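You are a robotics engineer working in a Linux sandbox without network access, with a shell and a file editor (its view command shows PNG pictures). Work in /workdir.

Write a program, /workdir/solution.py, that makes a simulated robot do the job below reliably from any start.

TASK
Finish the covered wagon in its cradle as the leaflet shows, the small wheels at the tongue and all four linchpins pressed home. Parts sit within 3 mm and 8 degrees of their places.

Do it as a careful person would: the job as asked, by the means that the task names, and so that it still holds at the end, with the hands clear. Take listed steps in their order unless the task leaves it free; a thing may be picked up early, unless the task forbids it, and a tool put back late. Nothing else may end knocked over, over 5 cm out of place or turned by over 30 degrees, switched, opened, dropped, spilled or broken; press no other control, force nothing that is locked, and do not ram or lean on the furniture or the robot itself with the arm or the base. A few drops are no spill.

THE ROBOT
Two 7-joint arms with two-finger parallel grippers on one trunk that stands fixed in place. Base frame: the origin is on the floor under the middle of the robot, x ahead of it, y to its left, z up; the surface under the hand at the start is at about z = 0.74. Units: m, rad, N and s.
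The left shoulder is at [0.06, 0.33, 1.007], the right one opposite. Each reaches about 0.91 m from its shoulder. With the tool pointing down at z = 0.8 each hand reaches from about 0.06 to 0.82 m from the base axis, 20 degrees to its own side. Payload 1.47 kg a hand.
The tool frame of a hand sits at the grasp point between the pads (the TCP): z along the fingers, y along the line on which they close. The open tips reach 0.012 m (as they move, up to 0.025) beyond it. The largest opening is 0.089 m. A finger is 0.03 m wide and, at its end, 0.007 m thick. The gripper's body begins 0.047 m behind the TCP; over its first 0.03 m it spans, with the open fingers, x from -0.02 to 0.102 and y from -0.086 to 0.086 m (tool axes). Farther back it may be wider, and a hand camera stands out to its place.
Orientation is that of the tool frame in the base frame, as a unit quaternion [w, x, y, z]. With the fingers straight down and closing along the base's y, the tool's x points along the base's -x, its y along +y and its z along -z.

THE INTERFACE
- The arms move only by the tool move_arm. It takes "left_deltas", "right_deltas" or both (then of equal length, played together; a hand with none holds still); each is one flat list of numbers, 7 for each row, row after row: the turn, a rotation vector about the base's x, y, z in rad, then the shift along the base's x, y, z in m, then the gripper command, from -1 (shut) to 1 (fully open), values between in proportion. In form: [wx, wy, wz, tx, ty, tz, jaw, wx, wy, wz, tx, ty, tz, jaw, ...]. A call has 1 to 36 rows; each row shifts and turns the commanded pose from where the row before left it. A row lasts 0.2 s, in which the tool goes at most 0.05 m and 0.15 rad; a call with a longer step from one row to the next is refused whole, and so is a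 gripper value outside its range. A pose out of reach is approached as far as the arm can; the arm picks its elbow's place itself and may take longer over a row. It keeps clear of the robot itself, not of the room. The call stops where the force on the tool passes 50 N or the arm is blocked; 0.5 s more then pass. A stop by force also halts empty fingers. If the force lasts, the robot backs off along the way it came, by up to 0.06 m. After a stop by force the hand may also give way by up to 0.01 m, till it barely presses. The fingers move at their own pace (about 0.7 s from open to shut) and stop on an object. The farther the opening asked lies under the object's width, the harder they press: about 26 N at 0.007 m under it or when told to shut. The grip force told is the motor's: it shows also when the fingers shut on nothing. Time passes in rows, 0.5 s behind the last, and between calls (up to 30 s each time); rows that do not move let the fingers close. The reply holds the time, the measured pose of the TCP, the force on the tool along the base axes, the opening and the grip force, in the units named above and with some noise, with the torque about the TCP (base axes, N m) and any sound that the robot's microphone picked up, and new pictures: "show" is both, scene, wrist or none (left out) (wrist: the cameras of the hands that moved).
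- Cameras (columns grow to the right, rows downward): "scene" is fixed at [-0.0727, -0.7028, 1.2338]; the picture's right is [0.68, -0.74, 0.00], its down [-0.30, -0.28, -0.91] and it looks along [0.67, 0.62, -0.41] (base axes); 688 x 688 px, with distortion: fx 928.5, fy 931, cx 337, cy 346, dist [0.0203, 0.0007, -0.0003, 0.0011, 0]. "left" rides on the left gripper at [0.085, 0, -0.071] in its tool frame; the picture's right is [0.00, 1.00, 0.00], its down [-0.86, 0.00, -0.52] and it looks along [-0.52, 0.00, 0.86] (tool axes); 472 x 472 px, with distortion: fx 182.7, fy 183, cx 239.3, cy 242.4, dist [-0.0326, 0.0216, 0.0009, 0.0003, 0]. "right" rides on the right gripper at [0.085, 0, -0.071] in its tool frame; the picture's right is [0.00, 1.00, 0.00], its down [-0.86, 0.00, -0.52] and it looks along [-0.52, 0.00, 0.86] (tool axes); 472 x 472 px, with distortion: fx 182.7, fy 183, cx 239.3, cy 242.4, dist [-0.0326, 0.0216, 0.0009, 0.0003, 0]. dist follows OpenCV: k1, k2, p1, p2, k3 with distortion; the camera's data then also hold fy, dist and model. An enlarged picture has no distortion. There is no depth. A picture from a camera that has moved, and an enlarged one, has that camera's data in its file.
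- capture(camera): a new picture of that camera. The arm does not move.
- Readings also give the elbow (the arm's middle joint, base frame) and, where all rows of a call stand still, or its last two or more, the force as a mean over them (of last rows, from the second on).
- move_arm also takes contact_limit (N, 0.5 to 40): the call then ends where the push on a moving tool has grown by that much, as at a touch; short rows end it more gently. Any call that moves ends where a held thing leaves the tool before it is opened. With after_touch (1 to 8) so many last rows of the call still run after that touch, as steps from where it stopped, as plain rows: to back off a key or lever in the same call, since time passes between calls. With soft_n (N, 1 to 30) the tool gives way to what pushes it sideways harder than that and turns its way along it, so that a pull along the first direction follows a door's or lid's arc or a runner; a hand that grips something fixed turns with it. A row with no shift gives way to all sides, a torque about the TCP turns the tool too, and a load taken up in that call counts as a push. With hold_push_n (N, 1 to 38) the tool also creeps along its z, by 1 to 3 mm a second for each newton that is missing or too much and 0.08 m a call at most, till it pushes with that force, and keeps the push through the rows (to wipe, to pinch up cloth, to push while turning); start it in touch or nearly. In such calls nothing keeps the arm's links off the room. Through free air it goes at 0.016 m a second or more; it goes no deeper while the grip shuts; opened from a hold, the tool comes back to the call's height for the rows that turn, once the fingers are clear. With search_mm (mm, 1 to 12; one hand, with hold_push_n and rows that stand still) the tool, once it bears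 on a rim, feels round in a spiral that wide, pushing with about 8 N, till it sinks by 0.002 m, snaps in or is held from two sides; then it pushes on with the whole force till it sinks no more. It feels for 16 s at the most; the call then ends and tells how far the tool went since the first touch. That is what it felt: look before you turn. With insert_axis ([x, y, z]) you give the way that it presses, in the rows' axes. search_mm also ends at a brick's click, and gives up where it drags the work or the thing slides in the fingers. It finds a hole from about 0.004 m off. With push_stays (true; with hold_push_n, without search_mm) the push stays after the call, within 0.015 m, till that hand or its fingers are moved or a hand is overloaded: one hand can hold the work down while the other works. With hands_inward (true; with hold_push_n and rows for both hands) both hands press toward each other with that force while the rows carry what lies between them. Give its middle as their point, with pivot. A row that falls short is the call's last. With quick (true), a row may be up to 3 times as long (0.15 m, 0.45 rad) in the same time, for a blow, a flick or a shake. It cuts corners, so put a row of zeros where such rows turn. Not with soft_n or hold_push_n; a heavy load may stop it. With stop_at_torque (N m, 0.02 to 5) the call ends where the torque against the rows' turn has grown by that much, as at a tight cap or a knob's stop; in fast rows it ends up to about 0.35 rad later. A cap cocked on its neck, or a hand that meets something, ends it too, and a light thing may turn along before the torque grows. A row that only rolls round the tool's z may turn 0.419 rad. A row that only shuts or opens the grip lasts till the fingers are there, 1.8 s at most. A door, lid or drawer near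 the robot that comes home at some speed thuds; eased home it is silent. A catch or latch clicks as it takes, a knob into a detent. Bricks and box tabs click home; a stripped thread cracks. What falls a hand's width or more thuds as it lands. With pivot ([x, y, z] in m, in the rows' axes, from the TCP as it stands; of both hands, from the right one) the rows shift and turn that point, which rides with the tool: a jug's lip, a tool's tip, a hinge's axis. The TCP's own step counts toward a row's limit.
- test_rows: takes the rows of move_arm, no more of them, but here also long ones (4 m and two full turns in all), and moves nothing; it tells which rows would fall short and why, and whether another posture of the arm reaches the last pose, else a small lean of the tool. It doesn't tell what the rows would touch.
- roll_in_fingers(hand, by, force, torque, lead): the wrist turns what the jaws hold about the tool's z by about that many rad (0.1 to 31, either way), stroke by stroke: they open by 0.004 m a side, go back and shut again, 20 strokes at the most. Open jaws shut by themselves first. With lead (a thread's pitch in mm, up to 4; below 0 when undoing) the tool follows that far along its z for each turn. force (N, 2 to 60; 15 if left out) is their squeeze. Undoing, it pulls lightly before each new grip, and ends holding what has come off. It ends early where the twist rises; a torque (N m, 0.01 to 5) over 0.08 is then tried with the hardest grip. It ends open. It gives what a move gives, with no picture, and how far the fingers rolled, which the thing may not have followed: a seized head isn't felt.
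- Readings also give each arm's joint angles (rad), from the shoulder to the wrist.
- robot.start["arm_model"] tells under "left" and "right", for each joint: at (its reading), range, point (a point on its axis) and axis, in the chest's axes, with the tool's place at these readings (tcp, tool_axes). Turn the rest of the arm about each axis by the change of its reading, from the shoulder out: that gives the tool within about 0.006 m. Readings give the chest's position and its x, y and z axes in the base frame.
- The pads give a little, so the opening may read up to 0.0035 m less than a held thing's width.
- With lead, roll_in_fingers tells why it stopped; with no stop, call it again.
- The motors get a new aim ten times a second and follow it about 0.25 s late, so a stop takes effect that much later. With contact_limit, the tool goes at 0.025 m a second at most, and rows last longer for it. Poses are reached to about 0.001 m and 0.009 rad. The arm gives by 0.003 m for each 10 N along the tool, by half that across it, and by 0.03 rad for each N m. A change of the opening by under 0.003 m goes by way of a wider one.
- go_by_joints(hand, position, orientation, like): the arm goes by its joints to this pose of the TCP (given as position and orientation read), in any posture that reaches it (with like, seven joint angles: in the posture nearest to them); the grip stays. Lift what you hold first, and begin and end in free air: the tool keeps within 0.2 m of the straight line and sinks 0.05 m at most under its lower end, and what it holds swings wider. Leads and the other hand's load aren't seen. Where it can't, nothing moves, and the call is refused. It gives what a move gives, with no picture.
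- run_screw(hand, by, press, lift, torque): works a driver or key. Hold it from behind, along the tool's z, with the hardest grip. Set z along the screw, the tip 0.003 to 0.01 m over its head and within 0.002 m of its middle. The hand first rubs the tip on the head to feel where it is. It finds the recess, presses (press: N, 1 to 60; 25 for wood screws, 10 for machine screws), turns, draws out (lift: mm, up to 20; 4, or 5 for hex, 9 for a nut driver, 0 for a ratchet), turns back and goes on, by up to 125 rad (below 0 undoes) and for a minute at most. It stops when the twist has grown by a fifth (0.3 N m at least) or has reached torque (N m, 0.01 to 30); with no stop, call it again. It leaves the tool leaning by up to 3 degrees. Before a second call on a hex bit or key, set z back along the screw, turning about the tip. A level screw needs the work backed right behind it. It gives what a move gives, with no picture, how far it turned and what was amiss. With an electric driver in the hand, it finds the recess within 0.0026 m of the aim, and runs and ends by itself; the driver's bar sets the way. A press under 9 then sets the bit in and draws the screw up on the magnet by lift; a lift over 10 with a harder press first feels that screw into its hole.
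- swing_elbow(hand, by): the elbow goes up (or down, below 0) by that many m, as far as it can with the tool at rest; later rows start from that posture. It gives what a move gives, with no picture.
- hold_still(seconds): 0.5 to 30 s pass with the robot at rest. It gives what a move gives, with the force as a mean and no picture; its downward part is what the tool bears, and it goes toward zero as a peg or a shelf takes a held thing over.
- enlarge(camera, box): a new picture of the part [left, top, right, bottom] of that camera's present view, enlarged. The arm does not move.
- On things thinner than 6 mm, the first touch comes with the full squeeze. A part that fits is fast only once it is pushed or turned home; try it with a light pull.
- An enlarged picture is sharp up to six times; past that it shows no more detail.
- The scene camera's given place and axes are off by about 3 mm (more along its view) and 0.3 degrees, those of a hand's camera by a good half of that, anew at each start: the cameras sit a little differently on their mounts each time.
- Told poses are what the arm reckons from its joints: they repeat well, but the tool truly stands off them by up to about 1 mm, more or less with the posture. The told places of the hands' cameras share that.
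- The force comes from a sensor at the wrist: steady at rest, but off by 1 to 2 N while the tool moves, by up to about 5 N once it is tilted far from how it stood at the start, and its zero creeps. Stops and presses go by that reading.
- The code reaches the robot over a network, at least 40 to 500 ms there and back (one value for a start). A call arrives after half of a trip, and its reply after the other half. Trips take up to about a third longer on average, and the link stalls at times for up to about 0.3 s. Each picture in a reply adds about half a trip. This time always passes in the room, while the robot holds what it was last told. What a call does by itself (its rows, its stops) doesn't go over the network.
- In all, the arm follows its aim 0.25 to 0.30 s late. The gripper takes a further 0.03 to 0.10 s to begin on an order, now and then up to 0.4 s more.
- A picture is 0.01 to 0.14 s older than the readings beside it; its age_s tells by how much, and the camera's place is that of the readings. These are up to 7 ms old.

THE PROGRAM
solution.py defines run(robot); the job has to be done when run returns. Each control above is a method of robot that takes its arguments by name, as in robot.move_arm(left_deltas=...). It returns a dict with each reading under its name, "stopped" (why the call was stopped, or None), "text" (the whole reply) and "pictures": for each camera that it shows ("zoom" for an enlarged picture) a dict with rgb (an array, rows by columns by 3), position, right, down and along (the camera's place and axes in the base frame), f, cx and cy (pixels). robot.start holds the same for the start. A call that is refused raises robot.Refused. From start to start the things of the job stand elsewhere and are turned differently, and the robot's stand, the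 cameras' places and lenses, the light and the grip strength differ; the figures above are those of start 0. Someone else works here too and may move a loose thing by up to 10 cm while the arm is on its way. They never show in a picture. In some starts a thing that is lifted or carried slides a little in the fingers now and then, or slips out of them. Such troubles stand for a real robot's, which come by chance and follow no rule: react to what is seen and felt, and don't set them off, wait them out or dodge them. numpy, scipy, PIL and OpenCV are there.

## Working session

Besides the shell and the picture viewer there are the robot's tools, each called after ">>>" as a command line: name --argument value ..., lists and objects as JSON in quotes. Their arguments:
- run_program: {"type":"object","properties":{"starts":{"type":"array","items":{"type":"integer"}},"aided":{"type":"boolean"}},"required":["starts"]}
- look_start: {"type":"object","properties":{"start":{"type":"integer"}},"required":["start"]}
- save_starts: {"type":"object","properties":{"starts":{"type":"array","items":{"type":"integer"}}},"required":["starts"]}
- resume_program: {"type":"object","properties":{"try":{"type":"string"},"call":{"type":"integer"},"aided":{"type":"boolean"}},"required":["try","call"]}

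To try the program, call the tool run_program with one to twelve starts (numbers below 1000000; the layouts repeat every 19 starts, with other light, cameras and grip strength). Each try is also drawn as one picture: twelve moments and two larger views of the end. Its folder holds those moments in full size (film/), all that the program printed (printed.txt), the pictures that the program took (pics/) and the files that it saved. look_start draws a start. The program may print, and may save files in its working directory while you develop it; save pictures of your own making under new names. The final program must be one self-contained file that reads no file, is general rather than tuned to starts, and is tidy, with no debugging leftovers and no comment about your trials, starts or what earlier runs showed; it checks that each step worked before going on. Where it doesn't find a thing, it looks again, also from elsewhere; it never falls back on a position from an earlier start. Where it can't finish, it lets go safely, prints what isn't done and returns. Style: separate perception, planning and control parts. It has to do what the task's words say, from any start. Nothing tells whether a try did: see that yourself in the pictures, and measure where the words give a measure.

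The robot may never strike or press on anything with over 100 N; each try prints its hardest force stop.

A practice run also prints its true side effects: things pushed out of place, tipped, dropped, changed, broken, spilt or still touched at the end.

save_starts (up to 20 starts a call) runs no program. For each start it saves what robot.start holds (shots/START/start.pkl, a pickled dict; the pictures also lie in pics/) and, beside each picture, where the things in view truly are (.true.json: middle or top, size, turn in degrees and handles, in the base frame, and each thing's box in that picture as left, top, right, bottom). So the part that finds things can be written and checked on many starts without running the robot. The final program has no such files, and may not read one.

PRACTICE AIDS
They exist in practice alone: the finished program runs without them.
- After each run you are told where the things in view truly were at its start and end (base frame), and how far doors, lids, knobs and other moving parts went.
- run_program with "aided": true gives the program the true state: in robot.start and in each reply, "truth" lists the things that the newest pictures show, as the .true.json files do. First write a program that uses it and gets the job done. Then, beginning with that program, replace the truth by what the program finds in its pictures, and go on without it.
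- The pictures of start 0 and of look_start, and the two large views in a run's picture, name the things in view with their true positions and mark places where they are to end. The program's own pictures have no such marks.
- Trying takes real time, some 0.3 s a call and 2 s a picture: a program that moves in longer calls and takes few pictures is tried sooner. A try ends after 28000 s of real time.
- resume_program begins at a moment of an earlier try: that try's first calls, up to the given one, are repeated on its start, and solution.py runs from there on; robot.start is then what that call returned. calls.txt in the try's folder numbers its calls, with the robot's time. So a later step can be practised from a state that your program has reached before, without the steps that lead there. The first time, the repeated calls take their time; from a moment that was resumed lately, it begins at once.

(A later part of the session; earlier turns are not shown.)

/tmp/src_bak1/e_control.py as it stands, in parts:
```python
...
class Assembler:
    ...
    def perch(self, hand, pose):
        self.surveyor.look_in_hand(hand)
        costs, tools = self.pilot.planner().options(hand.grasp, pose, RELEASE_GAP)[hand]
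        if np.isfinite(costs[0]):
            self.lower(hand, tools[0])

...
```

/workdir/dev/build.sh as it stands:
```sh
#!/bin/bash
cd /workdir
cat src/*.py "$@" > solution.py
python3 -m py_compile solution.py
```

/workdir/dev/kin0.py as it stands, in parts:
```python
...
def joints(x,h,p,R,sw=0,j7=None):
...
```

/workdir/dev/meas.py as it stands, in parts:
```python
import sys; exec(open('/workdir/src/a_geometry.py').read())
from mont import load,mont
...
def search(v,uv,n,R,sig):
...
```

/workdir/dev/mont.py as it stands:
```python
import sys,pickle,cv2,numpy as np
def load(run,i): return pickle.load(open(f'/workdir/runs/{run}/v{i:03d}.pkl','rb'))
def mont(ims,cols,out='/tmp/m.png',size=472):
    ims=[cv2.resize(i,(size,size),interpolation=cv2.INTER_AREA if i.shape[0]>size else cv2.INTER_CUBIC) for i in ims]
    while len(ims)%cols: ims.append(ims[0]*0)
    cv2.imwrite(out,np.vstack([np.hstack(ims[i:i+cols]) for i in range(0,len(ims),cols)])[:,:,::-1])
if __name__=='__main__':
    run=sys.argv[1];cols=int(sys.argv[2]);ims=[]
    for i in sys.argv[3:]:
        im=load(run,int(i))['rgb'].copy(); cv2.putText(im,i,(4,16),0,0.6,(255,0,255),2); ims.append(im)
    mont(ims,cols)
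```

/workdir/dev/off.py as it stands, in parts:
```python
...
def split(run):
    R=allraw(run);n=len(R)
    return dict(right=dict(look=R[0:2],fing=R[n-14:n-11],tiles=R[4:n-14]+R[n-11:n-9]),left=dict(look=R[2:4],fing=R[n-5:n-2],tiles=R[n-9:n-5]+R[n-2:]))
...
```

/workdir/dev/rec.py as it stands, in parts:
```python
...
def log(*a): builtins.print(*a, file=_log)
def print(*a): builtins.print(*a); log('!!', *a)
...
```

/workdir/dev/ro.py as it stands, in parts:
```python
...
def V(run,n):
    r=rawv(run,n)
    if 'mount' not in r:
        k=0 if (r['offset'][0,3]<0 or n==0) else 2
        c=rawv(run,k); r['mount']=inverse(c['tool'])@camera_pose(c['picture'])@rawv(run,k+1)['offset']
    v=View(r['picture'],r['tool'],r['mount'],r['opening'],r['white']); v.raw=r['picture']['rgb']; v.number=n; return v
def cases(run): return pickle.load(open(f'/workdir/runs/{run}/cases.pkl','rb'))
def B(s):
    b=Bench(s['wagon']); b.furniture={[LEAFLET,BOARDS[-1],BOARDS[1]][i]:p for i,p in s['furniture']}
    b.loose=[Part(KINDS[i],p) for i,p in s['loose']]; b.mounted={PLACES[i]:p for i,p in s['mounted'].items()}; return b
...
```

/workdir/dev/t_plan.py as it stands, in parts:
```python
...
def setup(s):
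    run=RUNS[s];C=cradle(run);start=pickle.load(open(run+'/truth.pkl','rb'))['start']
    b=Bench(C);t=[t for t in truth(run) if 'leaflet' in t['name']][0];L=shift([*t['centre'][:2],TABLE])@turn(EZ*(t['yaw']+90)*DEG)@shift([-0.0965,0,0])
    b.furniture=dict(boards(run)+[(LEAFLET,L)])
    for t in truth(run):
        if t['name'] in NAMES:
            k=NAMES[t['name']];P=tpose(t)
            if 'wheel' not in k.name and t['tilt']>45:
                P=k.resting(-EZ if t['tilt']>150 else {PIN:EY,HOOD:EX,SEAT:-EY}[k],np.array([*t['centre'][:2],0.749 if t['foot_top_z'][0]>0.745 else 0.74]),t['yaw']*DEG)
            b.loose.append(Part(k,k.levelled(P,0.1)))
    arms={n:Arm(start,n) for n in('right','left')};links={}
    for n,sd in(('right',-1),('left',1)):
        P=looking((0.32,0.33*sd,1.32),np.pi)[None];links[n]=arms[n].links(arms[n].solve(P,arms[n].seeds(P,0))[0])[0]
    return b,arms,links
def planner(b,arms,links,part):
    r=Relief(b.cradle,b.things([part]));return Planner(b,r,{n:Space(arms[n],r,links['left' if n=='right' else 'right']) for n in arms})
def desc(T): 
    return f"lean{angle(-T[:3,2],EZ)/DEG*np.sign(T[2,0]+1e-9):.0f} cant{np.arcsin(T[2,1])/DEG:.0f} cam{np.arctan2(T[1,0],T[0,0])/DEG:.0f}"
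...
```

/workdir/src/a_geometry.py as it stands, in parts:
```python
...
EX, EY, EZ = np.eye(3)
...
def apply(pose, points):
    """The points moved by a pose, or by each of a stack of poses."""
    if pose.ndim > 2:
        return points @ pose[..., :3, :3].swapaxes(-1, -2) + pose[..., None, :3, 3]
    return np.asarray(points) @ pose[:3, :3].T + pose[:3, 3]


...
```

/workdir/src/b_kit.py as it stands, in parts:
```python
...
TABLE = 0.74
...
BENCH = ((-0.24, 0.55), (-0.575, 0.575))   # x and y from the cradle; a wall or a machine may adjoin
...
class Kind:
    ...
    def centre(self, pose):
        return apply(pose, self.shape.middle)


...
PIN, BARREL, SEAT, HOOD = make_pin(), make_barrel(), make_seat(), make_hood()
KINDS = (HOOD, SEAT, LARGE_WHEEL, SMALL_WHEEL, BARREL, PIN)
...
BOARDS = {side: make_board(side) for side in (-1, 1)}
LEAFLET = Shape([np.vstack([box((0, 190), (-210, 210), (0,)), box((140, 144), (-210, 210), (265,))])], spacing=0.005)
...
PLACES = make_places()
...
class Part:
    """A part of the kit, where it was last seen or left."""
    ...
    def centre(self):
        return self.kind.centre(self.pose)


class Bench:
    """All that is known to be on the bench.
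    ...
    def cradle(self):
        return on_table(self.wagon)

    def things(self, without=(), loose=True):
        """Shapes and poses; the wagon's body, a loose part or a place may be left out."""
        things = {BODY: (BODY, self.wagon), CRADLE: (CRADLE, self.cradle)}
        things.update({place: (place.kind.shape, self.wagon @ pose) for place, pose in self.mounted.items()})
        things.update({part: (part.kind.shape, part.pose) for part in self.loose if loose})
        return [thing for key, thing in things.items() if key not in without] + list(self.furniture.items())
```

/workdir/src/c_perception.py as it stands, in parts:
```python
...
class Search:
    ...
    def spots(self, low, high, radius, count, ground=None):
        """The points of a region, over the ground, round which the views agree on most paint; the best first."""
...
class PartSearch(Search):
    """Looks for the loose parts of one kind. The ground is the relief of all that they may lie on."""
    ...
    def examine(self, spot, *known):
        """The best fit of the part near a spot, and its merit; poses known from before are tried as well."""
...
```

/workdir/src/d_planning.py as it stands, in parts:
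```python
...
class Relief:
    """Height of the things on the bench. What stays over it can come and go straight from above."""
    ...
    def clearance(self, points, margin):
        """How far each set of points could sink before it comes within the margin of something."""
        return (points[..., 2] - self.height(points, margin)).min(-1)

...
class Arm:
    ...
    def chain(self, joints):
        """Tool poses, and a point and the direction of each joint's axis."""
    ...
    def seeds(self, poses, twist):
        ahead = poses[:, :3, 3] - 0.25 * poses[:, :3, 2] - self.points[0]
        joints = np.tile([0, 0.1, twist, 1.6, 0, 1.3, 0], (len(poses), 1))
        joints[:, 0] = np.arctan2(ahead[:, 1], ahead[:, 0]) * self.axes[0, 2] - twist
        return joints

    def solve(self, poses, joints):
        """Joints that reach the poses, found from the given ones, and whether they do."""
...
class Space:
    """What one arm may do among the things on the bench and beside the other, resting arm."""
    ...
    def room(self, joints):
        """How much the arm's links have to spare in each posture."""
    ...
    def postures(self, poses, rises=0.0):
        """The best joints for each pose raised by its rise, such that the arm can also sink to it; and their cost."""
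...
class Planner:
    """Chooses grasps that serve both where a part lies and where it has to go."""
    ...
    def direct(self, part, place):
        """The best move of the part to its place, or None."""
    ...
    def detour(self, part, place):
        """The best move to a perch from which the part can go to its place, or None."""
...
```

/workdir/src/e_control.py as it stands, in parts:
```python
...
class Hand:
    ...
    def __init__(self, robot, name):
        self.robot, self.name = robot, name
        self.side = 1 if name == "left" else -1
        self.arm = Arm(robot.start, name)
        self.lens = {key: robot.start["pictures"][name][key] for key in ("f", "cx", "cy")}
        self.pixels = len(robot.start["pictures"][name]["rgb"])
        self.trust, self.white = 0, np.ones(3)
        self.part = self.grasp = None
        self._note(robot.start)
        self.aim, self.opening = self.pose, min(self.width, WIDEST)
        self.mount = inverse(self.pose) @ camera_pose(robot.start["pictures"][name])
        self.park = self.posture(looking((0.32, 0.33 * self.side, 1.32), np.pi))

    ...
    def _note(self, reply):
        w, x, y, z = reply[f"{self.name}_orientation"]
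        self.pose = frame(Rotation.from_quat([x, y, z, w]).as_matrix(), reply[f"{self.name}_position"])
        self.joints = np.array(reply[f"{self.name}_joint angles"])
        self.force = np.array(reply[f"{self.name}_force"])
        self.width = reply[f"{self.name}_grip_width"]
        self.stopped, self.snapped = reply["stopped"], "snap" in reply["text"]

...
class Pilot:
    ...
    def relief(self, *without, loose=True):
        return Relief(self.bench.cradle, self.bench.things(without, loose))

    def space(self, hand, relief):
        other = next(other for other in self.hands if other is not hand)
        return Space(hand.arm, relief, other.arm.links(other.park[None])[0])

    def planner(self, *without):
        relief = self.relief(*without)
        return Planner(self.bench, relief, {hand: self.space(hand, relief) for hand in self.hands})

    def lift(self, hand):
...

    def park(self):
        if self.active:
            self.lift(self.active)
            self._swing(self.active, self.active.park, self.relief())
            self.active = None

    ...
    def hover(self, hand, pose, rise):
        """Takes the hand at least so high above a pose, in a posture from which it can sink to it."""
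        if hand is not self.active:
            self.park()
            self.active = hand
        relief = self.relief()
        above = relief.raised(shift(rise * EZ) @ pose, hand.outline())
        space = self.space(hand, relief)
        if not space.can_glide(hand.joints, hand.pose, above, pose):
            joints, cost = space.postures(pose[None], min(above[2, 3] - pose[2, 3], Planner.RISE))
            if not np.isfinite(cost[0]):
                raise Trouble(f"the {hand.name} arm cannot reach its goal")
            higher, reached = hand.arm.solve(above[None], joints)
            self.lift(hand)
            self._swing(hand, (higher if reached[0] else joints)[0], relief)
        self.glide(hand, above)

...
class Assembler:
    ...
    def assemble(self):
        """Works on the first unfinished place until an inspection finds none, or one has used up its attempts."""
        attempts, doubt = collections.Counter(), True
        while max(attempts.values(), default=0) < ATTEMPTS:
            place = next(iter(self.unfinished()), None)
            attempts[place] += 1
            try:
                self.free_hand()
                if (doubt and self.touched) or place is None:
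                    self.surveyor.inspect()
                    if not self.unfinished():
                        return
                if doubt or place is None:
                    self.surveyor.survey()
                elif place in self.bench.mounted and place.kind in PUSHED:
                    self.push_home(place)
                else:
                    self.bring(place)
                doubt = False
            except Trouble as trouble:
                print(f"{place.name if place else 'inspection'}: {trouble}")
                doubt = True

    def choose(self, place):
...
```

```bash
cd /workdir; export OMP_NUM_THREADS=1 OPENBLAS_NUM_THREADS=1; cat > dev/sub.py <<'E'
def sub(path, old, new):
    path={'a':'/workdir/src/a_geometry.py','b':'/workdir/src/b_kit.py','p':'/workdir/src/c_perception.py','d':'/workdir/src/d_planning.py','c':'/workdir/src/e_control.py'}.get(path,path)
    s=open(path).read(); assert s.count(old)==1,(path,old[:60],s.count(old)); open(path,'w').write(s.replace(old,new))
E
cd dev; python3 - <<'E'
from sub import sub
sub('d','''        return np.hstack([forearm, apply(tool, np.array([[0, 0, -0.2], [0, 0, -0.1], [0.04, 0, -0.04]]))])
''','''        return np.hstack([forearm, apply(tool, np.array([[0, 0, -0.2], [0, 0, -0.1], [0.04, 0, -0.04]]))])

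    def skeleton(self, joints):
        """Points along the whole arm in one posture, from its foot on."""
        shoulder, links = self.chain(joints[None])[1][0, 1], self.links(joints[None])[0]
        return np.vstack([np.linspace((*shoulder[:2], TABLE), shoulder, 5), np.linspace(shoulder, links[0], 5), links])
''')
sub('d','''    """What one arm may do among the things on the bench and beside the other, resting arm."""

    def __init__(self, arm, relief, other_links):
        self.arm, self.relief, self.other_links = arm, relief, other_links
''','''    """What one arm may do among the things on the bench and beside the other, resting arm.

    Mishaps are tool poses on the way to which something went wrong; poses like them are shunned.
    """

    def __init__(self, arm, relief, other_links, mishaps):
        self.arm, self.relief, self.other_links, self.mishaps = arm, relief, other_links, mishaps
''')
sub('d','''        best = cost.reshape(count, -1).argmin(0) * len(poses) + np.arange(len(poses))
        return joints[best], cost[best]
''','''        best = cost.reshape(count, -1).argmin(0) * len(poses) + np.arange(len(poses))
        return joints[best], cost[best]

    def misgivings(self, poses):
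        """A cost for each pose that grows with the number of mishaps near it."""
        count = sum((np.linalg.norm((poses - mishap)[:, :3, 3], axis=1) < 0.05)
                    & (np.linalg.norm((poses - mishap)[:, :3, :3], axis=(1, 2)) < 0.7) for mishap in self.mishaps)
        return 1.5 * count ** 2
''')
sub('d','''                extra = space.postures(samples, self.RISE)[1] + 0.3 * rank
''','''                extra = space.postures(samples, self.RISE)[1] + space.misgivings(samples) + 0.3 * rank
''')
sub('d','''    RISE = 0.06

    def __init__(self, bench, relief, spaces):
        """The relief leaves the part out. The spaces are those of the hands, in the order of preference."""
        self.bench, self.relief, self.spaces = bench, relief, spaces
''','''    LAST_TIER = (0.0005, 0.0005, 6)
    RISE = 0.06

    def __init__(self, bench, relief, spaces, committed):
        """The relief leaves the part out. The spaces are those of the hands, in the order of preference.

        Once committed to a grasp, which never turns out exactly as planned, it makes do with less room.
        """
        self.bench, self.relief, self.spaces = bench, relief, spaces
        self.tiers = self.TIERS + (self.LAST_TIER,) * committed
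''')
sub('d','''        passed = np.flatnonzero(self.relief.clearance(apply(tools, tips), 0.0012) > 0.0012)
''','''        beside, below, _ = self.tiers[-1]
        passed = np.flatnonzero(self.relief.clearance(apply(tools, tips), beside) > below)
''')
sub('d','''            chunk = chunk[self.relief.clearance(apply(tools[chunk], rest), 0.012) > 0.005]
            placed = apply(tools[chunk], fingers)
            for beside, below, cost in self.TIERS:''','''            chunk = chunk[self.relief.clearance(apply(tools[chunk], rest), 0.01 + 2 * beside) > 0.003 + 2 * below]
            placed = apply(tools[chunk], fingers)
            for beside, below, cost in self.tiers:''')
E
sed -n '/def _crowding/,/return costs/p' ../src/d_planning.py
```

```text
    def _crowding(self, tools, width, gap):
        """The cost of the narrowness round the gripper at each tool pose."""
        fingers, rest = gripper_points(round(width + 2 * gap, 3))
        tips = np.vstack([*finger_solids(width), *finger_solids(width + 2 * gap)])
        fingers = np.vstack([fingers, tips])
        costs = np.full(len(tools), np.inf)
        beside, below, _ = self.tiers[-1]
        passed = np.flatnonzero(self.relief.clearance(apply(tools, tips), beside) > below)
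        for chunk in np.array_split(passed, len(passed) // 2000 + 1):
            chunk = chunk[self.relief.clearance(apply(tools[chunk], rest), 0.01 + 2 * beside) > 0.003 + 2 * below]
            placed = apply(tools[chunk], fingers)
            for beside, below, cost in self.tiers:
                clear = self.relief.clearance(placed, beside) > below
                costs[chunk[clear]] = cost
                chunk, placed = chunk[~clear], placed[~clear]
        return costs
```

```bash
cd /workdir/dev; export OMP_NUM_THREADS=1 OPENBLAS_NUM_THREADS=1; python3 - <<'E'
from sub import sub
sub('d','''        beside, below, _ = self.tiers[-1]
        passed = np.flatnonzero(self.relief.clearance(apply(tools, tips), beside) > below)
''','''        least = self.tiers[-1][0]
        passed = np.flatnonzero(self.relief.clearance(apply(tools, tips), least) > least)
''')
sub('d','''0.01 + 2 * beside) > 0.003 + 2 * below]''','''0.01 + 2 * least) > 0.003 + 2 * least]''')
sub('c','''        self.part = self.grasp = None
        self._note(robot.start)
''','''        self.part = self.grasp = self.target = None
        self.mishaps = []
        self._note(robot.start)
''')
sub('c','''        return Space(hand.arm, relief, other.arm.links(other.park[None])[0])
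''','''        return Space(hand.arm, relief, other.arm.skeleton(other.park), hand.mishaps)
''')
sub('c','''        return Planner(self.bench, relief, {hand: self.space(hand, relief) for hand in self.hands})
''','''        spaces = {hand: self.space(hand, relief) for hand in self.hands}
        return Planner(self.bench, relief, spaces, committed=any(hand.grasp for hand in self.hands))
''')
sub('c','''            self.park()
            self.active = hand
        relief = self.relief()
''','''            self.park()
            self.active = hand
        hand.target, relief = pose, self.relief()
''')
sub('c','''    def park(self):
        if self.active:''','''    def note_mishap(self):
        if self.active:
            self.active.mishaps.append(self.active.target)

    def forget_mishaps(self):
        for hand in self.hands:
            hand.mishaps.clear()

    def park(self):
        if self.active:''')
sub('c','''            attempts[place] += 1
            try:
''','''            if not attempts[place]:
                self.pilot.forget_mishaps()
            attempts[place] += 1
            try:
''')
sub('c','''                print(f"{place.name if place else 'inspection'}: {trouble}")
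''','''                print(f"{place.name if place else 'inspection'}: {trouble}")
                self.pilot.note_mishap()
''')
sub('t_plan.py',"links[n]=arms[n].links(arms[n].solve(P,arms[n].seeds(P,0))[0])[0]","links[n]=arms[n].skeleton(arms[n].solve(P,arms[n].seeds(P,0))[0][0])")
sub('t_plan.py',"else 'right']) for n in arms})","else 'right'],[]) for n in arms},False)")
E
cat > t_case.py <<'E'
# replan from a recorded survey: python3 t_case.py RUN LAYOUT
import sys
from t_plan import *
import ro
run,s=sys.argv[1],int(sys.argv[2])
c=[c for c in ro.cases(run) if c['f']=='parts'][-1]
_,arms,links=setup(s)
st=c['bench'];b=Bench(st['wagon']);b.furniture={[LEAFLET,BOARDS[-1],BOARDS[1]][i]:p for i,p in st['furniture']};b.mounted={PLACES[i]:p for i,p in st['mounted'].items()};b.loose=[Part(KINDS[i],p) for i,p in c['out']]
place=[p for p in PLACES if p not in b.mounted][0]
for p in b.loose:
    if p.kind is place.kind:
        P=planner(b,arms,links,p)
        for m in (P.direct(p,place),P.detour(p,place)):
            print(m and (m.hand,round(m.cost,1),desc(m.pick),m.short,m.perch is not None and m.perch[:3,3]))
E
python3 t_case.py 014_start23 4; python3 t_plan.py
```

```text
None
('right', np.float64(4.4), 'lean8 cant0 cam-13', 0.0, array([0.29, 0.09, 0.75]))
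0: r0+3 r0+3 r3+0 r3+0 r0+3 l1+3 r3+0 l10+0 r0+2 r1+2 r0! r1+2
1: r0+3 r0+3 r3+0 r3+0 r0+3 r0+3 l3+0 r5+0 r0+2 r1+2 l1! r0+2
3: r0+3 r0+3 r3+0 r3+0 r1+3 r0+3 r3+0 l3+0 r0+2 l1+2 r0! Dr7+3
4: r0+3 r0+3 r3+0 r3+0 r0+3 r0+3 r3+0 r4+0 r0+2 r0+2 Dr4! r2+3
5: r0+3 r0+3 r3+0 r3+0 r1+3 r0+3 r3+0 r3+0 r1+2 l1+2 r0! r0+2
6: r0+3 r0+3 r3+0 r3+0 r0+3 l1+3 l3+0 Dl13+0 r0+2 l1+2 l1! r0+2
7: r0+3 r2+4 r3+0 r4+0 l1+3 l4+8 r3+0 r9s+1 r1+2 l8+3 l1! r1+2
8: r0+3 r1+3 r3+0 r3+0 l1+3 l2+4 l3+0 l6+0 r1+2 l3+2 r0! r1+2
9: r0+3 r0+3 r3+0 r3+0 r1+3 r0+3 r3+0 r3+0 r0+2 r0+2 l1! r0+3
10: r0+3 r0+3 r3+0 r3+0 r1+3 l1+3 l3+0 l11+0 r0+2 l1+2 l1! r0+2
11: r0+3 r0+3 r3+0 r3+0 r0+3 r0+3 l3+0 Dr15+0 r0+2 r1+2 r0! r0+3
12: r0+3 r0+3 r3+0 r3+0 r0+3 l1+3 l3+0 r4+0 r0+2 Dl10+2 l1! r0+2
13: r0+3 r0+3 r3+0 r3+0 r0+3 r0+3 r4+0 Dr20+0 r0+2 r1+2 l1! r0+2
16: r0+3 r0+3 r3+0 r3+0 r0+3 r0+3 r3+0 l4+0 r0+2 r0+2 r0! r0+2
17: r0+3 r0+3 r3+0 l3+0 r0+3 l1+3 r3+0 r4+0 r0+2 r1+2 r0! r0+2
```

```bash
cd /workdir; dev/build.sh dev/rec.py; cat > dev/lg.sh <<'E'
#!/bin/bash
# unusual lines of a run's log
for r in "$@"; do echo "== $r"; python3 - "$r" <<'P'
import sys,re
L=open(f'/workdir/runs/{sys.argv[1]}/log.txt').read().split('\n')
for l in L:
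    show=any(k in l for k in ('!!','REFUSED','STOP','MISSING','False','PERCH','Traceback','Error','heard','END','DROP','None'))
    m=re.search(r'\] \w+ c([\d.]+)',l)
    if m and float(m[1])>5: show=True
    m=re.match(r'  held \d+ s([\d.]+) L\d+ \[([^\]]*)\]',l)
    if m and (float(m[1])<0.22 or max(abs(float(x)) for x in m[2].split())>1.6): show=True
    m=re.match(r'  again .* m([\d.]+) \[([^\]]*)\]',l)
    if m and (float(m[1])<0.5 or max(abs(float(x)) for x in m[2].split())>4): show=True
    m=re.match(r'  body .* s([\d.]+)',l)
    if m and float(m[1])<0.35: show=True
    m=re.match(r'  mounted .* s([\d.]+) p([\d.]+)',l)
    if m and (float(m[1])<0.27 or float(m[2])<0.35): show=True
    if l.startswith('calib') and float(l.split()[2][1:])<0.7: show=True
    if show: print(l[:150 if 'False' in l or 'END' in l else 190])
print('snaps',sum('SNAP' in l for l in L))
P
done
E
chmod +x dev/lg.sh; dev/lg.sh 014_start26 014_start22
```

```text
== 014_start26
right rear linchpin [call 369, 801s] left c16.1 short0 PERCH lean-30 cant-0 cam-136 held [-8.0  0.0 28.4] at [  7.0 233.4  39.5]
right rear linchpin [call 375, 815s] left c8.3 short7 lean52 cant-0 cam18 held [-4.3  0.0 26.5] at [  9.4 234.8  35.9]
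  again [73, 74] m0.65 [ -3.1  -1.8 -10.2][-76.8  55.9  55.9] low12.2 tw90
right rear linchpin [call 380, 826s] right c9.1 short7 lean30 cant0 cam30 held [-15.9   0.0  27.1] at [  6.3 232.9  25.7]
right barrel [call 475, 1036s] left c8.5 short4 lean45 cant-0 cam32 held [-11.8   0.0  23.2] at [109.1 236.6  14.0]
!! right barrel: the barrel cannot go on as it is held
right barrel [call 534, 1161s] left c7.7 short4 lean45 cant0 cam31 held [-9.8  0.0 23.2] at [109.1 237.6  14.0]
END 650 1399 cpu 121 {'go_by_joints': [55.0, 230.0, 262.0], 'move_arm': [460.0, 860.0, 658.0], 'enlarge': [135.0, 186.0, 0.0]}
snaps 4
== 014_start22
hood [call 533, 1162s] left c6.7 short0 PERCH lean37 cant-0 cam-87 held [-0.0 -0.0 11.8] at [-160.5 -312.8   27.0]
END 606 1304 cpu 103 {'go_by_joints': [61.0, 232.0, 236.0], 'move_arm': [430.0, 808.0, 601.0], 'enlarge': [115.0, 158.0, 0.0]}
snaps 4
```

>>> run_program --starts '[42,25,27]'

```text
start 42: the program ran to its end; ended at 976 s after 697 calls; force stops 0; side effects: none; picture: runs/015_start42/film.png
truly, at the start (base frame, m): small wagon wheel middle [0.387, 0.132, 0.772], turned 2.0 degrees; large wagon wheel middle [0.477, 0.132, 0.777], turned 180.0 degrees; water barrel middle [0.507, 0.064, 0.754], turned 87.0 degrees; wagon seat middle [0.3, 0.311, 0.753], turned 77.0 degrees; small wagon wheel middle [0.397, -0.181, 0.772], turned 4.0 degrees; large wagon wheel middle [0.487, -0.173, 0.777], turned -175.0 degrees; water barrel middle [0.431, -0.321, 0.763], turned 116.0 degrees; wagon hood middle [0.279, -0.392, 0.77], turned 117.0 degrees; linchpin middle [0.377, 0.192, 0.762], turned -111.0 degrees; linchpin middle [0.497, 0.171, 0.762], turned 178.0 degrees; linchpin middle [0.417, -0.269, 0.762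], turned -104.0 degrees; linchpin middle [0.525, -0.322, 0.762], turned 145.0 degrees; wagon body middle [0.439, -0.035, 0.803], turned -90.0 degrees; seat and wheel board middle [0.435, 0.202, 0.753], turned -90.0 degrees; wagon cradle middle [0.45, -0.035, 0.781], turned -90.0 degrees; hood and wheel board middle [0.451, -0.246, 0.753], turned -85.0 degrees
truly, at the end (base frame, m): small wagon wheel middle [0.4, -0.075, 0.784], turned 180.0 degrees; large wagon wheel middle [0.495, -0.075, 0.789], turned 0.0 degrees; water barrel middle [0.532, -0.05, 0.822], turned 87.0 degrees; wagon seat middle [0.387, -0.035, 0.826], turned -90.0 degrees; small wagon wheel middle [0.4, 0.004, 0.784], turned 180.0 degrees; large wagon wheel middle [0.496, 0.003, 0.789], turned 178.0 degrees; water barrel middle [0.533, -0.022, 0.822], turned -169.0 degrees; wagon hood middle [0.457, -0.035, 0.851], turned 90.0 degrees; linchpin middle [0.401, 0.018, 0.79], turned 160.0 degrees; linchpin middle [0.496, 0.018, 0.795], turned -15.0 degrees; linchpin middle [0.495, -0.089, 0.795], turned -134.0 degrees; linchpin middle [0.4, -0.089, 0.79], turned 38.0 degrees

start 25: the program ran to its end; ended at 1069 s after 685 calls; force stops 0; side effects: none; picture: runs/015_start25/film.png
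truly, at the start (base frame, m): small wagon wheel middle [0.433, 0.186, 0.772], turned -3.0 degrees; large wagon wheel middle [0.523, 0.179, 0.777], turned 175.0 degrees; water barrel middle [0.452, 0.294, 0.763], turned 176.0 degrees; wagon seat middle [0.45, 0.451, 0.758], turned -51.0 degrees; small wagon wheel middle [0.432, -0.16, 0.772], turned -2.0 degrees; large wagon wheel middle [0.522, -0.16, 0.777], turned -179.0 degrees; water barrel middle [0.643, -0.243, 0.754], turned 173.0 degrees; wagon hood middle [0.442, -0.399, 0.77], turned 82.0 degrees; linchpin middle [0.481, 0.315, 0.755], turned 1.0 degrees; linchpin middle [0.588, 0.267, 0.753], turned 157.0 degrees; linchpin middle [0.407, -0.228, 0.762], turned -105.0 degrees; linchpin middle [0.559, -0.193, 0.762], turned -88.0 degrees; wagon body middle [0.489, 0.015, 0.803], turned -90.0 degrees; wagon cradle middle [0.5, 0.015, 0.781], turned -90.0 degrees; seat and wheel board middle [0.486, 0.252, 0.753], turned -94.0 degrees; hood and wheel board middle [0.48, -0.23, 0.753], turned -90.0 degrees
truly, at the end (base frame, m): small wagon wheel middle [0.451, -0.026, 0.784], turned 0.0 degrees; large wagon wheel middle [0.545, -0.025, 0.789], turned -180.0 degrees; water barrel middle [0.583, 0.0, 0.822], turned 102.0 degrees; wagon seat middle [0.437, 0.014, 0.826], turned -90.0 degrees; small wagon wheel middle [0.451, 0.054, 0.784], turned 0.0 degrees; large wagon wheel middle [0.545, 0.054, 0.789], turned 0.0 degrees; water barrel middle [0.583, 0.029, 0.822], turned -111.0 degrees; wagon hood middle [0.507, 0.015, 0.851], turned 90.0 degrees; linchpin middle [0.546, 0.068, 0.795], turned 60.0 degrees; linchpin middle [0.451, 0.068, 0.79], turned -128.0 degrees; linchpin middle [0.546, -0.039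, 0.795], turned -89.0 degrees; linchpin middle [0.45, -0.039, 0.791], turned -87.0 degrees
right rear linchpin: the linchpin sits badly in the fingers

start 27: the program ran to its end; ended at 1111 s after 785 calls; force stops 0; side effects: none; picture: runs/015_start27/film.png
truly, at the start (base frame, m): small wagon wheel middle [0.582, 0.14, 0.772], turned 2.0 degrees; large wagon wheel middle [0.672, 0.14, 0.777], turned 179.0 degrees; water barrel middle [0.55, 0.36, 0.754], turned 174.0 degrees; wagon seat middle [0.472, 0.039, 0.758], turned -45.0 degrees; small wagon wheel middle [0.582, -0.21, 0.772], turned 5.0 degrees; large wagon wheel middle [0.672, -0.21, 0.777], turned 179.0 degrees; water barrel middle [0.63, -0.156, 0.754], turned 169.0 degrees; wagon hood middle [0.678, -0.392, 0.777], turned 136.0 degrees; linchpin middle [0.532, 0.232, 0.753], turned -142.0 degrees; linchpin middle [0.658, 0.198, 0.765], turned -90.0 degrees; linchpin middle [0.626, -0.311, 0.762], turned 12.0 degrees; linchpin middle [0.767, -0.275, 0.753], turned -112.0 degrees; mitre lock knob middle [0.517, -0.72, 0.927], turned to -0.0 degrees (shut 0.0, open 120.0); mitre gauge head middle [0.517, -0.729, 0.885], turned to -0.0 degrees (shut 0.0, open 60.0); mitre gauge middle [0.517, -0.78, 0.87], turned -90.0 degrees; shortest rough log middle [0.625, -0.74, 0.877], turned -90.0 degrees
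truly, at the end (base frame, m): small wagon wheel middle [0.599, 0.003, 0.784], turned -180.0 degrees; large wagon wheel middle [0.694, 0.003, 0.789], turned -180.0 degrees; water barrel middle [0.732, -0.021, 0.822], turned 144.0 degrees; wagon seat middle [0.586, -0.036, 0.826], turned -90.0 degrees; small wagon wheel middle [0.6, -0.075, 0.784], turned 0.0 degrees; large wagon wheel middle [0.695, -0.074, 0.789], turned 0.0 degrees; water barrel middle [0.731, -0.049, 0.822], turned -160.0 degrees; wagon hood middle [0.656, -0.036, 0.851], turned 90.0 degrees; linchpin middle [0.599, 0.018, 0.79], turned 113.0 degrees; linchpin middle [0.694, 0.018, 0.795], turned 130.0 degrees; linchpin middle [0.6, -0.089, 0.79], turned -96.0 degrees; linchpin middle [0.695, -0.089, 0.795], turned -35.0 degrees
truly, parts that move: mitre lock knob turns from 0 (shut) to 120 (open) degrees: -0 at the start, -0 to -0 on the way, -0 at the end; mitre gauge head turns from 0 (shut) to 60 (open) degrees: -0 at the start, -0 to -0 on the way, -0 at the end
seat: the fingers did not close on the seat
hood: the hood slipped out of the fingers
hood: the hood is not where it was seen
```

```bash
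cd /workdir; dev/lg.sh 015_start42 015_start25 015_start27; sed -n '/^seat/,$p' runs/015_start27/log.txt | grep -v "^  body\|^  mounted" | cut -c1-200
```

```text
== 015_start42
 19.7:-0.1/0.2a0.4 18.5:-0.1/0.6a0.4 17.5:-0.0/0.5a0.6 16.3:0.5/0.7a0.8 16.0:2.6/1.6a0.4 False lean0 cant0 cam90 off [ -0.2 -16.0  -0.2]
 20.2:-0.0/0.1a0.7 18.6:-0.2/0.1a0.4 17.4:0.1/0.6a0.7 16.7:-0.1/0.5a0.4 16.2:2.7/0.9a0.7 False lean0 cant0 cam90 off [  0.0 -16.2  -0.2]
 19.6:0.3/0.1a0.5 18.5:0.4/0.1a0.1 17.3:-0.0/0.3a0.6 16.8:2.7/1.1a0.2 False lean0 cant0 cam90 off [ -0.7 -16.8  -0.1]
 21.4:0.3/0.4a1.1 20.4:0.2/0.4a0.1 18.4:0.3/0.6a0.6 18.2:0.2/0.5a0.8 17.5:0.9/0.5a0.6 17.1:2.7/1.2a0.1 False lean-1 cant-0 cam-91 off [ -0.3 -17.1  -0
 21.5:0.2/0.1a0.8 21.4:0.2/0.4a0.8 19.7:0.2/0.4a0.4 19.0:2.5/1.1a0.3 18.5:3.1/1.4a0.5 False lean-2 cant-0 cam-91 off [ -0.0 -18.5  -0.0]
 19.9:0.4/0.3a0.2 19.8:0.5/0.1a1.5 19.3:1.7/0.3a0.5 18.8:3.1/0.5a0.3 False lean-2 cant-0 cam-91 off [  0.3 -18.8  -0.5]
  again [78, 79] m0.74 [0.8 1.8 5.1][   0.0   -0.0 -179.9] low9.1 tw0
seat [call 592, 1239s] right c4.5 short0 PERCH lean8 cant0 cam-13 held [-0.9  0.0 16.7] at [-152.8  346.7   12.3]
END 697 1446 cpu 132 {'go_by_joints': [62.0, 253.0, 280.0], 'move_arm': [492.0, 877.0, 696.0], 'enlarge': [143.0, 181.0, 0.0]}
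snaps 4
== 015_start25
right rear linchpin [call 384, 869s] left c12.6 short0 PERCH lean-8 cant0 cam-89 held [18.4  0.0 20.5] at [-18.9 301.6  15.0]
right rear linchpin [call 403, 909s] left c10.7 short7 lean52 cant-0 cam-135 held [-7.3  0.0 28.0] at [-149.1  101.4    6.0]
right rear linchpin [call 410, 921s] left c14.9 short0 lean-30 cant0 cam45 held [ 6.8  0.0 25.8] at [-148.4  101.6    4.2]
  REFUSED 423 go_by_joints it found no way there; nothing moved [0.12, 0.4, 0.0, 2.06, 1.3, 1.11, -2.37] [0.21, 0.05, 0.16, 2.44, 0.58, 0.97, 0.75]
!! right rear linchpin: the linchpin sits badly in the fingers
  REFUSED 434 go_by_joints it found no way there; nothing moved [0.37, 0.04, 0.0, 2.44, 0.58, 0.96, 0.75] [0.12, 0.4, -0.0, 2.06, 1.29, 1.11, -2.36]
right rear linchpin [call 484, 1075s] left c11.3 short7 lean52 cant-0 cam-133 held [-7.3  0.0 28.0] at [-149.2  100.1    6.0]
END 685 1514 cpu 120 {'go_by_joints': [82.0, 308.0, 338.0], 'move_arm': [458.0, 880.0, 731.0], 'enlarge': [143.0, 200.0, 0.0]}
snaps 4
== 015_start27
 19.8:-0.3/0.1a0.5 18.6:-0.3/0.3a0.4 17.9:-0.5/0.1a0.6 16.6:0.5/0.9a0.3 15.7:0.9/1.1a0.3 15.3:3.5/2.2 False lean1 cant-0 cam-90 off [ 0.5 15.3  0.0]
  held 64 s0.40 L524 [-0.1  0.0 -2.8][0.1 0.8 0.1]
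 19.9:-0.0/0.2a0.5 19.1:-0.0/0.2a0.4 18.9:-0.2/0.3a0.8 17.7:-0.1/0.2a0.4 16.8:0.2/0.2a0.4 16.3:1.8/0.6a0.3 16.0:3.3/0.5a0.2 False lean14 cant0 cam-89 
  held 66 s0.38 L526 [-0.3  0.0 -2.8][0.2 0.0 0.1]
!! seat: the fingers did not close on the seat
  held 122 s0.40 L432 [ 0.3 -0.0  3.1][-0.4  3.2 -0.6]
  STOP 615 go_by_joints stopped (right hand): the held thing left the tool; the commanded pose is now the measured one
!! hood: the hood slipped out of the fingers
hood [call 658, 1350s] left c5.0 short0 PERCH lean-21 cant-5 cam-93 held [-7.0 -0.0 11.8] at [-207.0  541.3  129.9]
  again [149, 150] m0.31 None
!! hood: the hood is not where it was seen
hood [call 711, 1464s] right c7.5 short0 PERCH lean45 cant0 cam44 held [-0.0  0.0 11.8] at [ 155.6 -366.7   27.0]
END 785 1635 cpu 146 {'go_by_joints': [84.0, 341.0, 392.0], 'move_arm': [516.0, 920.0, 719.0], 'enlarge': [185.0, 224.0, 0.0]}
snaps 4
seat [call 512, 1075s] left c0.1 short0 lean7 cant-0 cam45 held [-0.3  0.0 13.5] at [-178.4   75.6   18.0]
  again [98, 99] m0.82 [-0.4 -0.9 -1.0][ 0.0 -0.0 -0.0] low-1.0 tw0
!! seat: the fingers did not close on the seat
PARTS 104 119 se[-172  134   18]t0 ho[  28 -357   37]t10
seat [call 570, 1176s] left c0.1 short0 lean7 cant0 cam45 held [-0.3  0.0 13.5] at [-171.7  134.1   18.0]
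  again [120, 121] m0.78 [-1.7  0.1 -1.7][-0.0  0.0  0.1] low-1.7 tw0
  held 122 s0.40 L432 [ 0.3 -0.0  3.1][-0.4  3.2 -0.6]
  held 124 s0.37 L432 [-0.2  0.1  0.3][0.4 0.3 0.4]
 9.7:0.1/0.3a0.3 8.6:0.2/0.3a0.2 7.5:0.1/0.3a0.4 6.3:-0.0/0.3a0.5 5.3:0.0/0.2a0.7 3.2:-0.0/0.3 1.2:-0.1/0.1 0.0:-0.0/0.1 True lean4 cant-0 cam-0 off [-0.6 -0.4  0.0]
hood [call 602, 1237s] right c2.0 short0 lean17 cant-7 cam45 held [0.7 0.0 8.0] at [  29.8 -356.9   37.5]
  again [127, 128] m0.76 [ 0.0  0.1 -0.3][ 0.6  0.3 -0.0] low-0.6 tw1
  STOP 615 go_by_joints stopped (right hand): the held thing left the tool; the commanded pose is now the measured one
!! hood: the hood slipped out of the fingers
PARTS 133 148 ho[-207  541  130]t95
hood [call 658, 1350s] left c5.0 short0 PERCH lean-21 cant-5 cam-93 held [-7.0 -0.0 11.8] at [-207.0  541.3  129.9]
  again [149, 150] m0.31 None
!! hood: the hood is not where it was seen
PARTS 155 170 ho[ 156 -367   27]t90
hood [call 711, 1464s] right c7.5 short0 PERCH lean45 cant0 cam44 held [-0.0  0.0 11.8] at [ 155.6 -366.7   27.0]
  again [171, 172] m0.67 [ 0.0  0.1 -1.1][ 0.0  0.0 -0.1] low-1.1 tw0
  held 173 s0.55 L826 [ 0.0 -0.1 -0.3][ 0.2  0.1 -0.2]
hood [call 732, 1515s] right c3.6 short0 lean60 cant-0 cam-90 held [-2.5  0.0 11.1] at [-160.5 -419.8   46.0]
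  again [174, 175] m0.80 [ 1.2 -0.1 -2.1][-0.0  0.0 -0.2] low-2.1 tw0
  held 176 s0.48 L500 [ 0.6  0.0 -0.6][-0.0  0.1 -0.0]
  held 178 s0.45 L499 [-0.2 -0.0 -0.2][-0.1 -0.3  0.1]
 11.8:0.0/0.1a0.8 10.9:-0.1/0.3a0.3 9.4:-0.2/0.1a0.3 8.3:-0.1/0.1a0.1 7.8:1.2/0.8a0.2 6.9:-0.0/0.1a0.4 5.5:-0.0/0.1 5.0:-0.2/0.0 3.4:-0.1/0.1 1.5:-0.2/0.1 0.3:3.3/0.8 True lean-29 cant-0 cam-180 off [
END 785 1635 cpu 146 {'go_by_joints': [84.0, 341.0, 392.0], 'move_arm': [516.0, 920.0, 719.0], 'enlarge': [185.0, 224.0, 0.0]}
```

```bash
cd /workdir; sed -n '/^right rear linchpin .call 384/,/^left barrel/p' runs/015_start25/log.txt | grep -v "^  mounted [lr].* wheel" | cut -c1-200 | head -40; grep -B8 -A12 "16.0:2.6/1.6" runs/015_start42/log.txt | cut -c1-170 | head -24
```

```text
right rear linchpin [call 384, 869s] left c12.6 short0 PERCH lean-8 cant0 cam-89 held [18.4  0.0 20.5] at [-18.9 301.6  15.0]
  again [73, 74] m0.86 [-0.8 -0.9  1.3][-0.0  0.0 -1.1] low10.3 tw1
  held 75 s0.66 L66 [0.1 0.1 0.2][0.0 1.1 0.2]
right rear linchpin [call 403, 909s] left c10.7 short7 lean52 cant-0 cam-135 held [-7.3  0.0 28.0] at [-149.1  101.4    6.0]
  again [76, 77] m0.81 [ 0.7  0.3 -1.8][-0.0 -0.0  0.3] low-1.8 tw0
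right rear linchpin [call 410, 921s] left c14.9 short0 lean-30 cant0 cam45 held [ 6.8  0.0 25.8] at [-148.4  101.6    4.2]
  again [78, 79] m0.75 [ 0.0 -1.1  2.1][ 0.0  0.0 -0.1] low0.3 tw0
  REFUSED 423 go_by_joints it found no way there; nothing moved [0.12, 0.4, 0.0, 2.06, 1.3, 1.11, -2.37] [0.21, 0.05, 0.16, 2.44, 0.58, 0.97, 0.75]
  held 80 s0.61 L48 [-0.8  0.1 -0.7][0.1 0.1 0.2]
  body [81] s0.63 L499 [0.2 0.5 0.2][ 0.0  0.1 -0.4] #428
  held 82 s0.69 L50 [-0.0  0.0 -0.1][-0.1 -0.8 -0.2]
  body [81, 83] s0.62 L977 [0.2 0.5 0.2][ 0.0  0.1 -0.4] #431
!! right rear linchpin: the linchpin sits badly in the fingers
  REFUSED 434 go_by_joints it found no way there; nothing moved [0.37, 0.04, 0.0, 2.44, 0.58, 0.96, 0.75] [0.12, 0.4, -0.0, 2.06, 1.29, 1.11, -2.36]
  body [84, 85, 86, 87] s0.49 L6294 [ 0.9 -0.7  0.8][-0.0 -0.2 -0.4] #452
  mounted left front linchpin 84 s0.43 p0.92 L128 [0.1 0.1 0.2][-0.3 -0.1 -0.1]
  mounted left rear linchpin 84 s0.48 p0.94 L123 [ 0.1  0.1 -0.1][-0.3 -0.5 -0.1]
  mounted right front linchpin 84 s0.48 p0.94 L122 [-0.1 -0.1 -0.8][ 0.9 -0.4 -0.0]
PARTS 88 103 se[-50 437  18]t0 ho[ -59 -414   30]t0 ba[ 142 -256   14]t0 li[-149  100    6]t90 ba[-48 279  23]t0
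right rear linchpin [call 484, 1075s] left c11.3 short7 lean52 cant-0 cam-133 held [-7.3  0.0 28.0] at [-149.2  100.1    6.0]
  again [104, 105] m0.81 [0.9 1.5 0.7][ 0.0 -0.0 -1.1] low0.7 tw1
  held 106 s0.45 L78 [ 0.1  0.0 -0.0][-0.4 -0.6  0.3]
  body [107] s0.65 L399 [ 0.9 -0.1  0.7][-0.2  0.1 -0.3] #504
  held 108 s0.40 L78 [ 0.0 -0.0 -0.1][-0.7  0.0  0.5]
  body [107, 109] s0.62 L642 [ 1.0 -0.1  0.6][-0.2 -0.0 -0.3] #507
 16.1:0.0/0.1a0.5 14.9:-0.1/0.2a0.7 13.6:0.2/0.3a0.1 12.3:0.1/0.1a0.1 11.4:0.6/0.4a0.1 10.0:1.2/0.1 8.5:2.0/0.9 6.9:2.0/0.7 5.5:3.1/0.2 4.4:4.1/0.9 3.3:5.5/1.8 0.9:5.9/1.8 -0.2:5.5/0.8SNAP -1.6:6.3/0.
  body [110] s0.59 L354 [ 1.5 -0.2  1.1][-0.3  0.0 -0.0] #529
  mounted right rear linchpin 110 s0.74 p0.73 L50 [ 0.1  0.1 -0.3][ 0.0  0.1 -0.0]
left barrel [call 529, 1190s] left c0.2 short0 lean0 cant-0 cam-15 held [ 0.0  0.0 15.9] at [-48.4 278.7  23.0]
PARTS 4 19 ho[-169 -356   30]t0 li[-73 228  23]t0 li[ -31 -233   23]t0 se[-151  347   12]t90 sm[ -52 -145   30]t90 la[  37 -137   37]t90 sm[-63 168  31]t90 ba[ -17 -286  
PARTS 4 35 li[ -32 -233   23]t0 se[-151  347   12]t90 li[-75 227  23]t0 ho[-169 -356   30]t0 ba[ 57 100  14]t0 li[ 46 207  23]t0 ba[ -17 -285   23]t0 li[  75 -286   23]t0
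left front wheel [call 73, 205s] right c0.1 short14 lean0 cant0 cam90 held [ 4.0  0.0 16.7] at [-63.2 167.8  30.6]
  again [36, 37] m0.67 [0.6 1.2 2.9][ -0.0   0.0 179.9] low10.5 tw0
  held 38 s0.51 L504 [ 0.1 -0.0  0.1][-0.0 -0.0 -0.0]
  body [39] s0.61 L508 [0.8 1.9 1.1][ 0.3 -0.5  0.2] #91
  held 40 s0.37 L445 [-0.1  0.0  0.0][ 0.1 -0.1 -0.1]
  body [39, 41] s0.60 L992 [0.9 1.9 0.9][0.3 0.1 0.1] #94
 19.7:-0.1/0.2a0.4 18.5:-0.1/0.6a0.4 17.5:-0.0/0.5a0.6 16.3:0.5/0.7a0.8 16.0:2.6/1.6a0.4 False lean0 cant0 cam90 off [ -0.2 -16.0  -0.2]
  held 42 s0.38 L445 [-0.0  0.0  0.0][ 0.1  0.0 -0.0]
  body [43] s0.61 L486 [1.1 1.8 1.0][ 0.3  0.1 -0.3] #104
 20.2:-0.0/0.1a0.7 18.6:-0.2/0.1a0.4 17.4:0.1/0.6a0.7 16.7:-0.1/0.5a0.4 16.2:2.7/0.9a0.7 False lean0 cant0 cam90 off [  0.0 -16.2  -0.2]
  held 44 s0.38 L445 [ 0.0  0.0 -0.0][ 0.0 -0.0  0.0]
  body [45] s0.62 L490 [1.0 1.6 0.8][ 0.2  0.0 -0.4] #114
 19.6:0.3/0.1a0.5 18.5:0.4/0.1a0.1 17.3:-0.0/0.3a0.6 16.8:2.7/1.1a0.2 False lean0 cant0 cam90 off [ -0.7 -16.8  -0.1]
  held 46 s0.38 L441 [ 0.0 -0.0 -0.0][ 0.1  0.0 -0.0]
  body [47] s0.61 L484 [1.1 1.7 0.9][ 0.2 -0.1 -0.8] #123
 19.5:-0.2/0.2a0.8 18.3:-0.0/0.1a0.0 17.5:-0.3/0.6a0.5 16.3:-0.1/0.4a0.1 15.3:-0.3/0.4a0.2 14.3:0.1/0.4 12.2:-0.1/0.5 8.8:-0.2/0.4 5.4:-0.1/0.2 2.3:-0.2/0.4 -0.3:-0.1/0.2
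  body [48] s0.64 L465 [0.6 1.9 1.0][ 0.4 -0.5 -0.5] #142
  mounted left front wheel 48 s0.51 p0.67 L370 [ -0.3 -14.0  -0.1][ 0.0  0.0 -0.3]
 13.1:0.0/0.2 9.1:-0.1/0.3 4.9:0.1/0.4 1.2:0.2/0.2 -0.3:0.1/0.1 -1.3:0.5/0.7 -1.4:2.3/0.3 -1.6:4.4/1.0  body [49] s0.67 L584 [0.8 1.7 1.3][ 0.3 -0.3 -1.0] #156
```

```bash
cd /workdir/dev; export OMP_NUM_THREADS=1 OPENBLAS_NUM_THREADS=1; cat > t_hood.py <<'E'
from ro import *
run='015_start27'
c=[c for c in cases(run) if c['f']=='parts' and c['views'][0]==133][0]
b=B(c['bench']); vs=[V(run,n) for n in c['views']]
ground=Relief(b.cradle,b.things(loose=False))
low, high = (b.cradle[:3, 3] + (*corner, z) for corner, z in zip(np.transpose(BENCH), (0.006, 0.135)))
high[0] = low[0] + 0.56
S=PartSearch(HOOD,vs,b,ground)
for sp in S.spots(low-0.04*EX,high,HOOD.shape.radius,7,ground):
    f,m=S.examine(sp); print((sp-b.cradle[:3,3])*1000,round(m,2),f and ((HOOD.centre(f.pose)-b.cradle[:3,3])*1000,round(f.support,2),round(f.length,2)))
mont([v.raw for v in vs],6,size=250)
E
python3 t_hood.py
```

```text
[ 88. 569.  66.] 0.26 (array([ 49.75, 564.34,  71.  ]), np.float64(0.07), np.float64(2.05))
[-256.  477.    6.] 0.33 (array([-274.6 ,  503.89,   36.87]), np.float64(0.16), np.float64(1.34))
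[-280.  417.    6.] 0.3 (array([-280.13,  463.18,   37.14]), np.float64(0.15), np.float64(2.1))
[-192.  533.  108.] 0.4 (array([-207.02,  541.3 ,  129.86]), np.float64(0.25), np.float64(0.71))
[ 24. 569.  78.] 0.26 (array([ 60.44, 554.04,  84.29]), np.float64(0.07), np.float64(1.7))
[-40. 569.  84.] 0.34 (array([-80.13, 585.5 , 105.94]), np.float64(0.18), np.float64(0.67))
[-272.  537.    6.] 0.41 (array([-299.46,  499.84,   28.95]), np.float64(0.22), np.float64(0.77))
```

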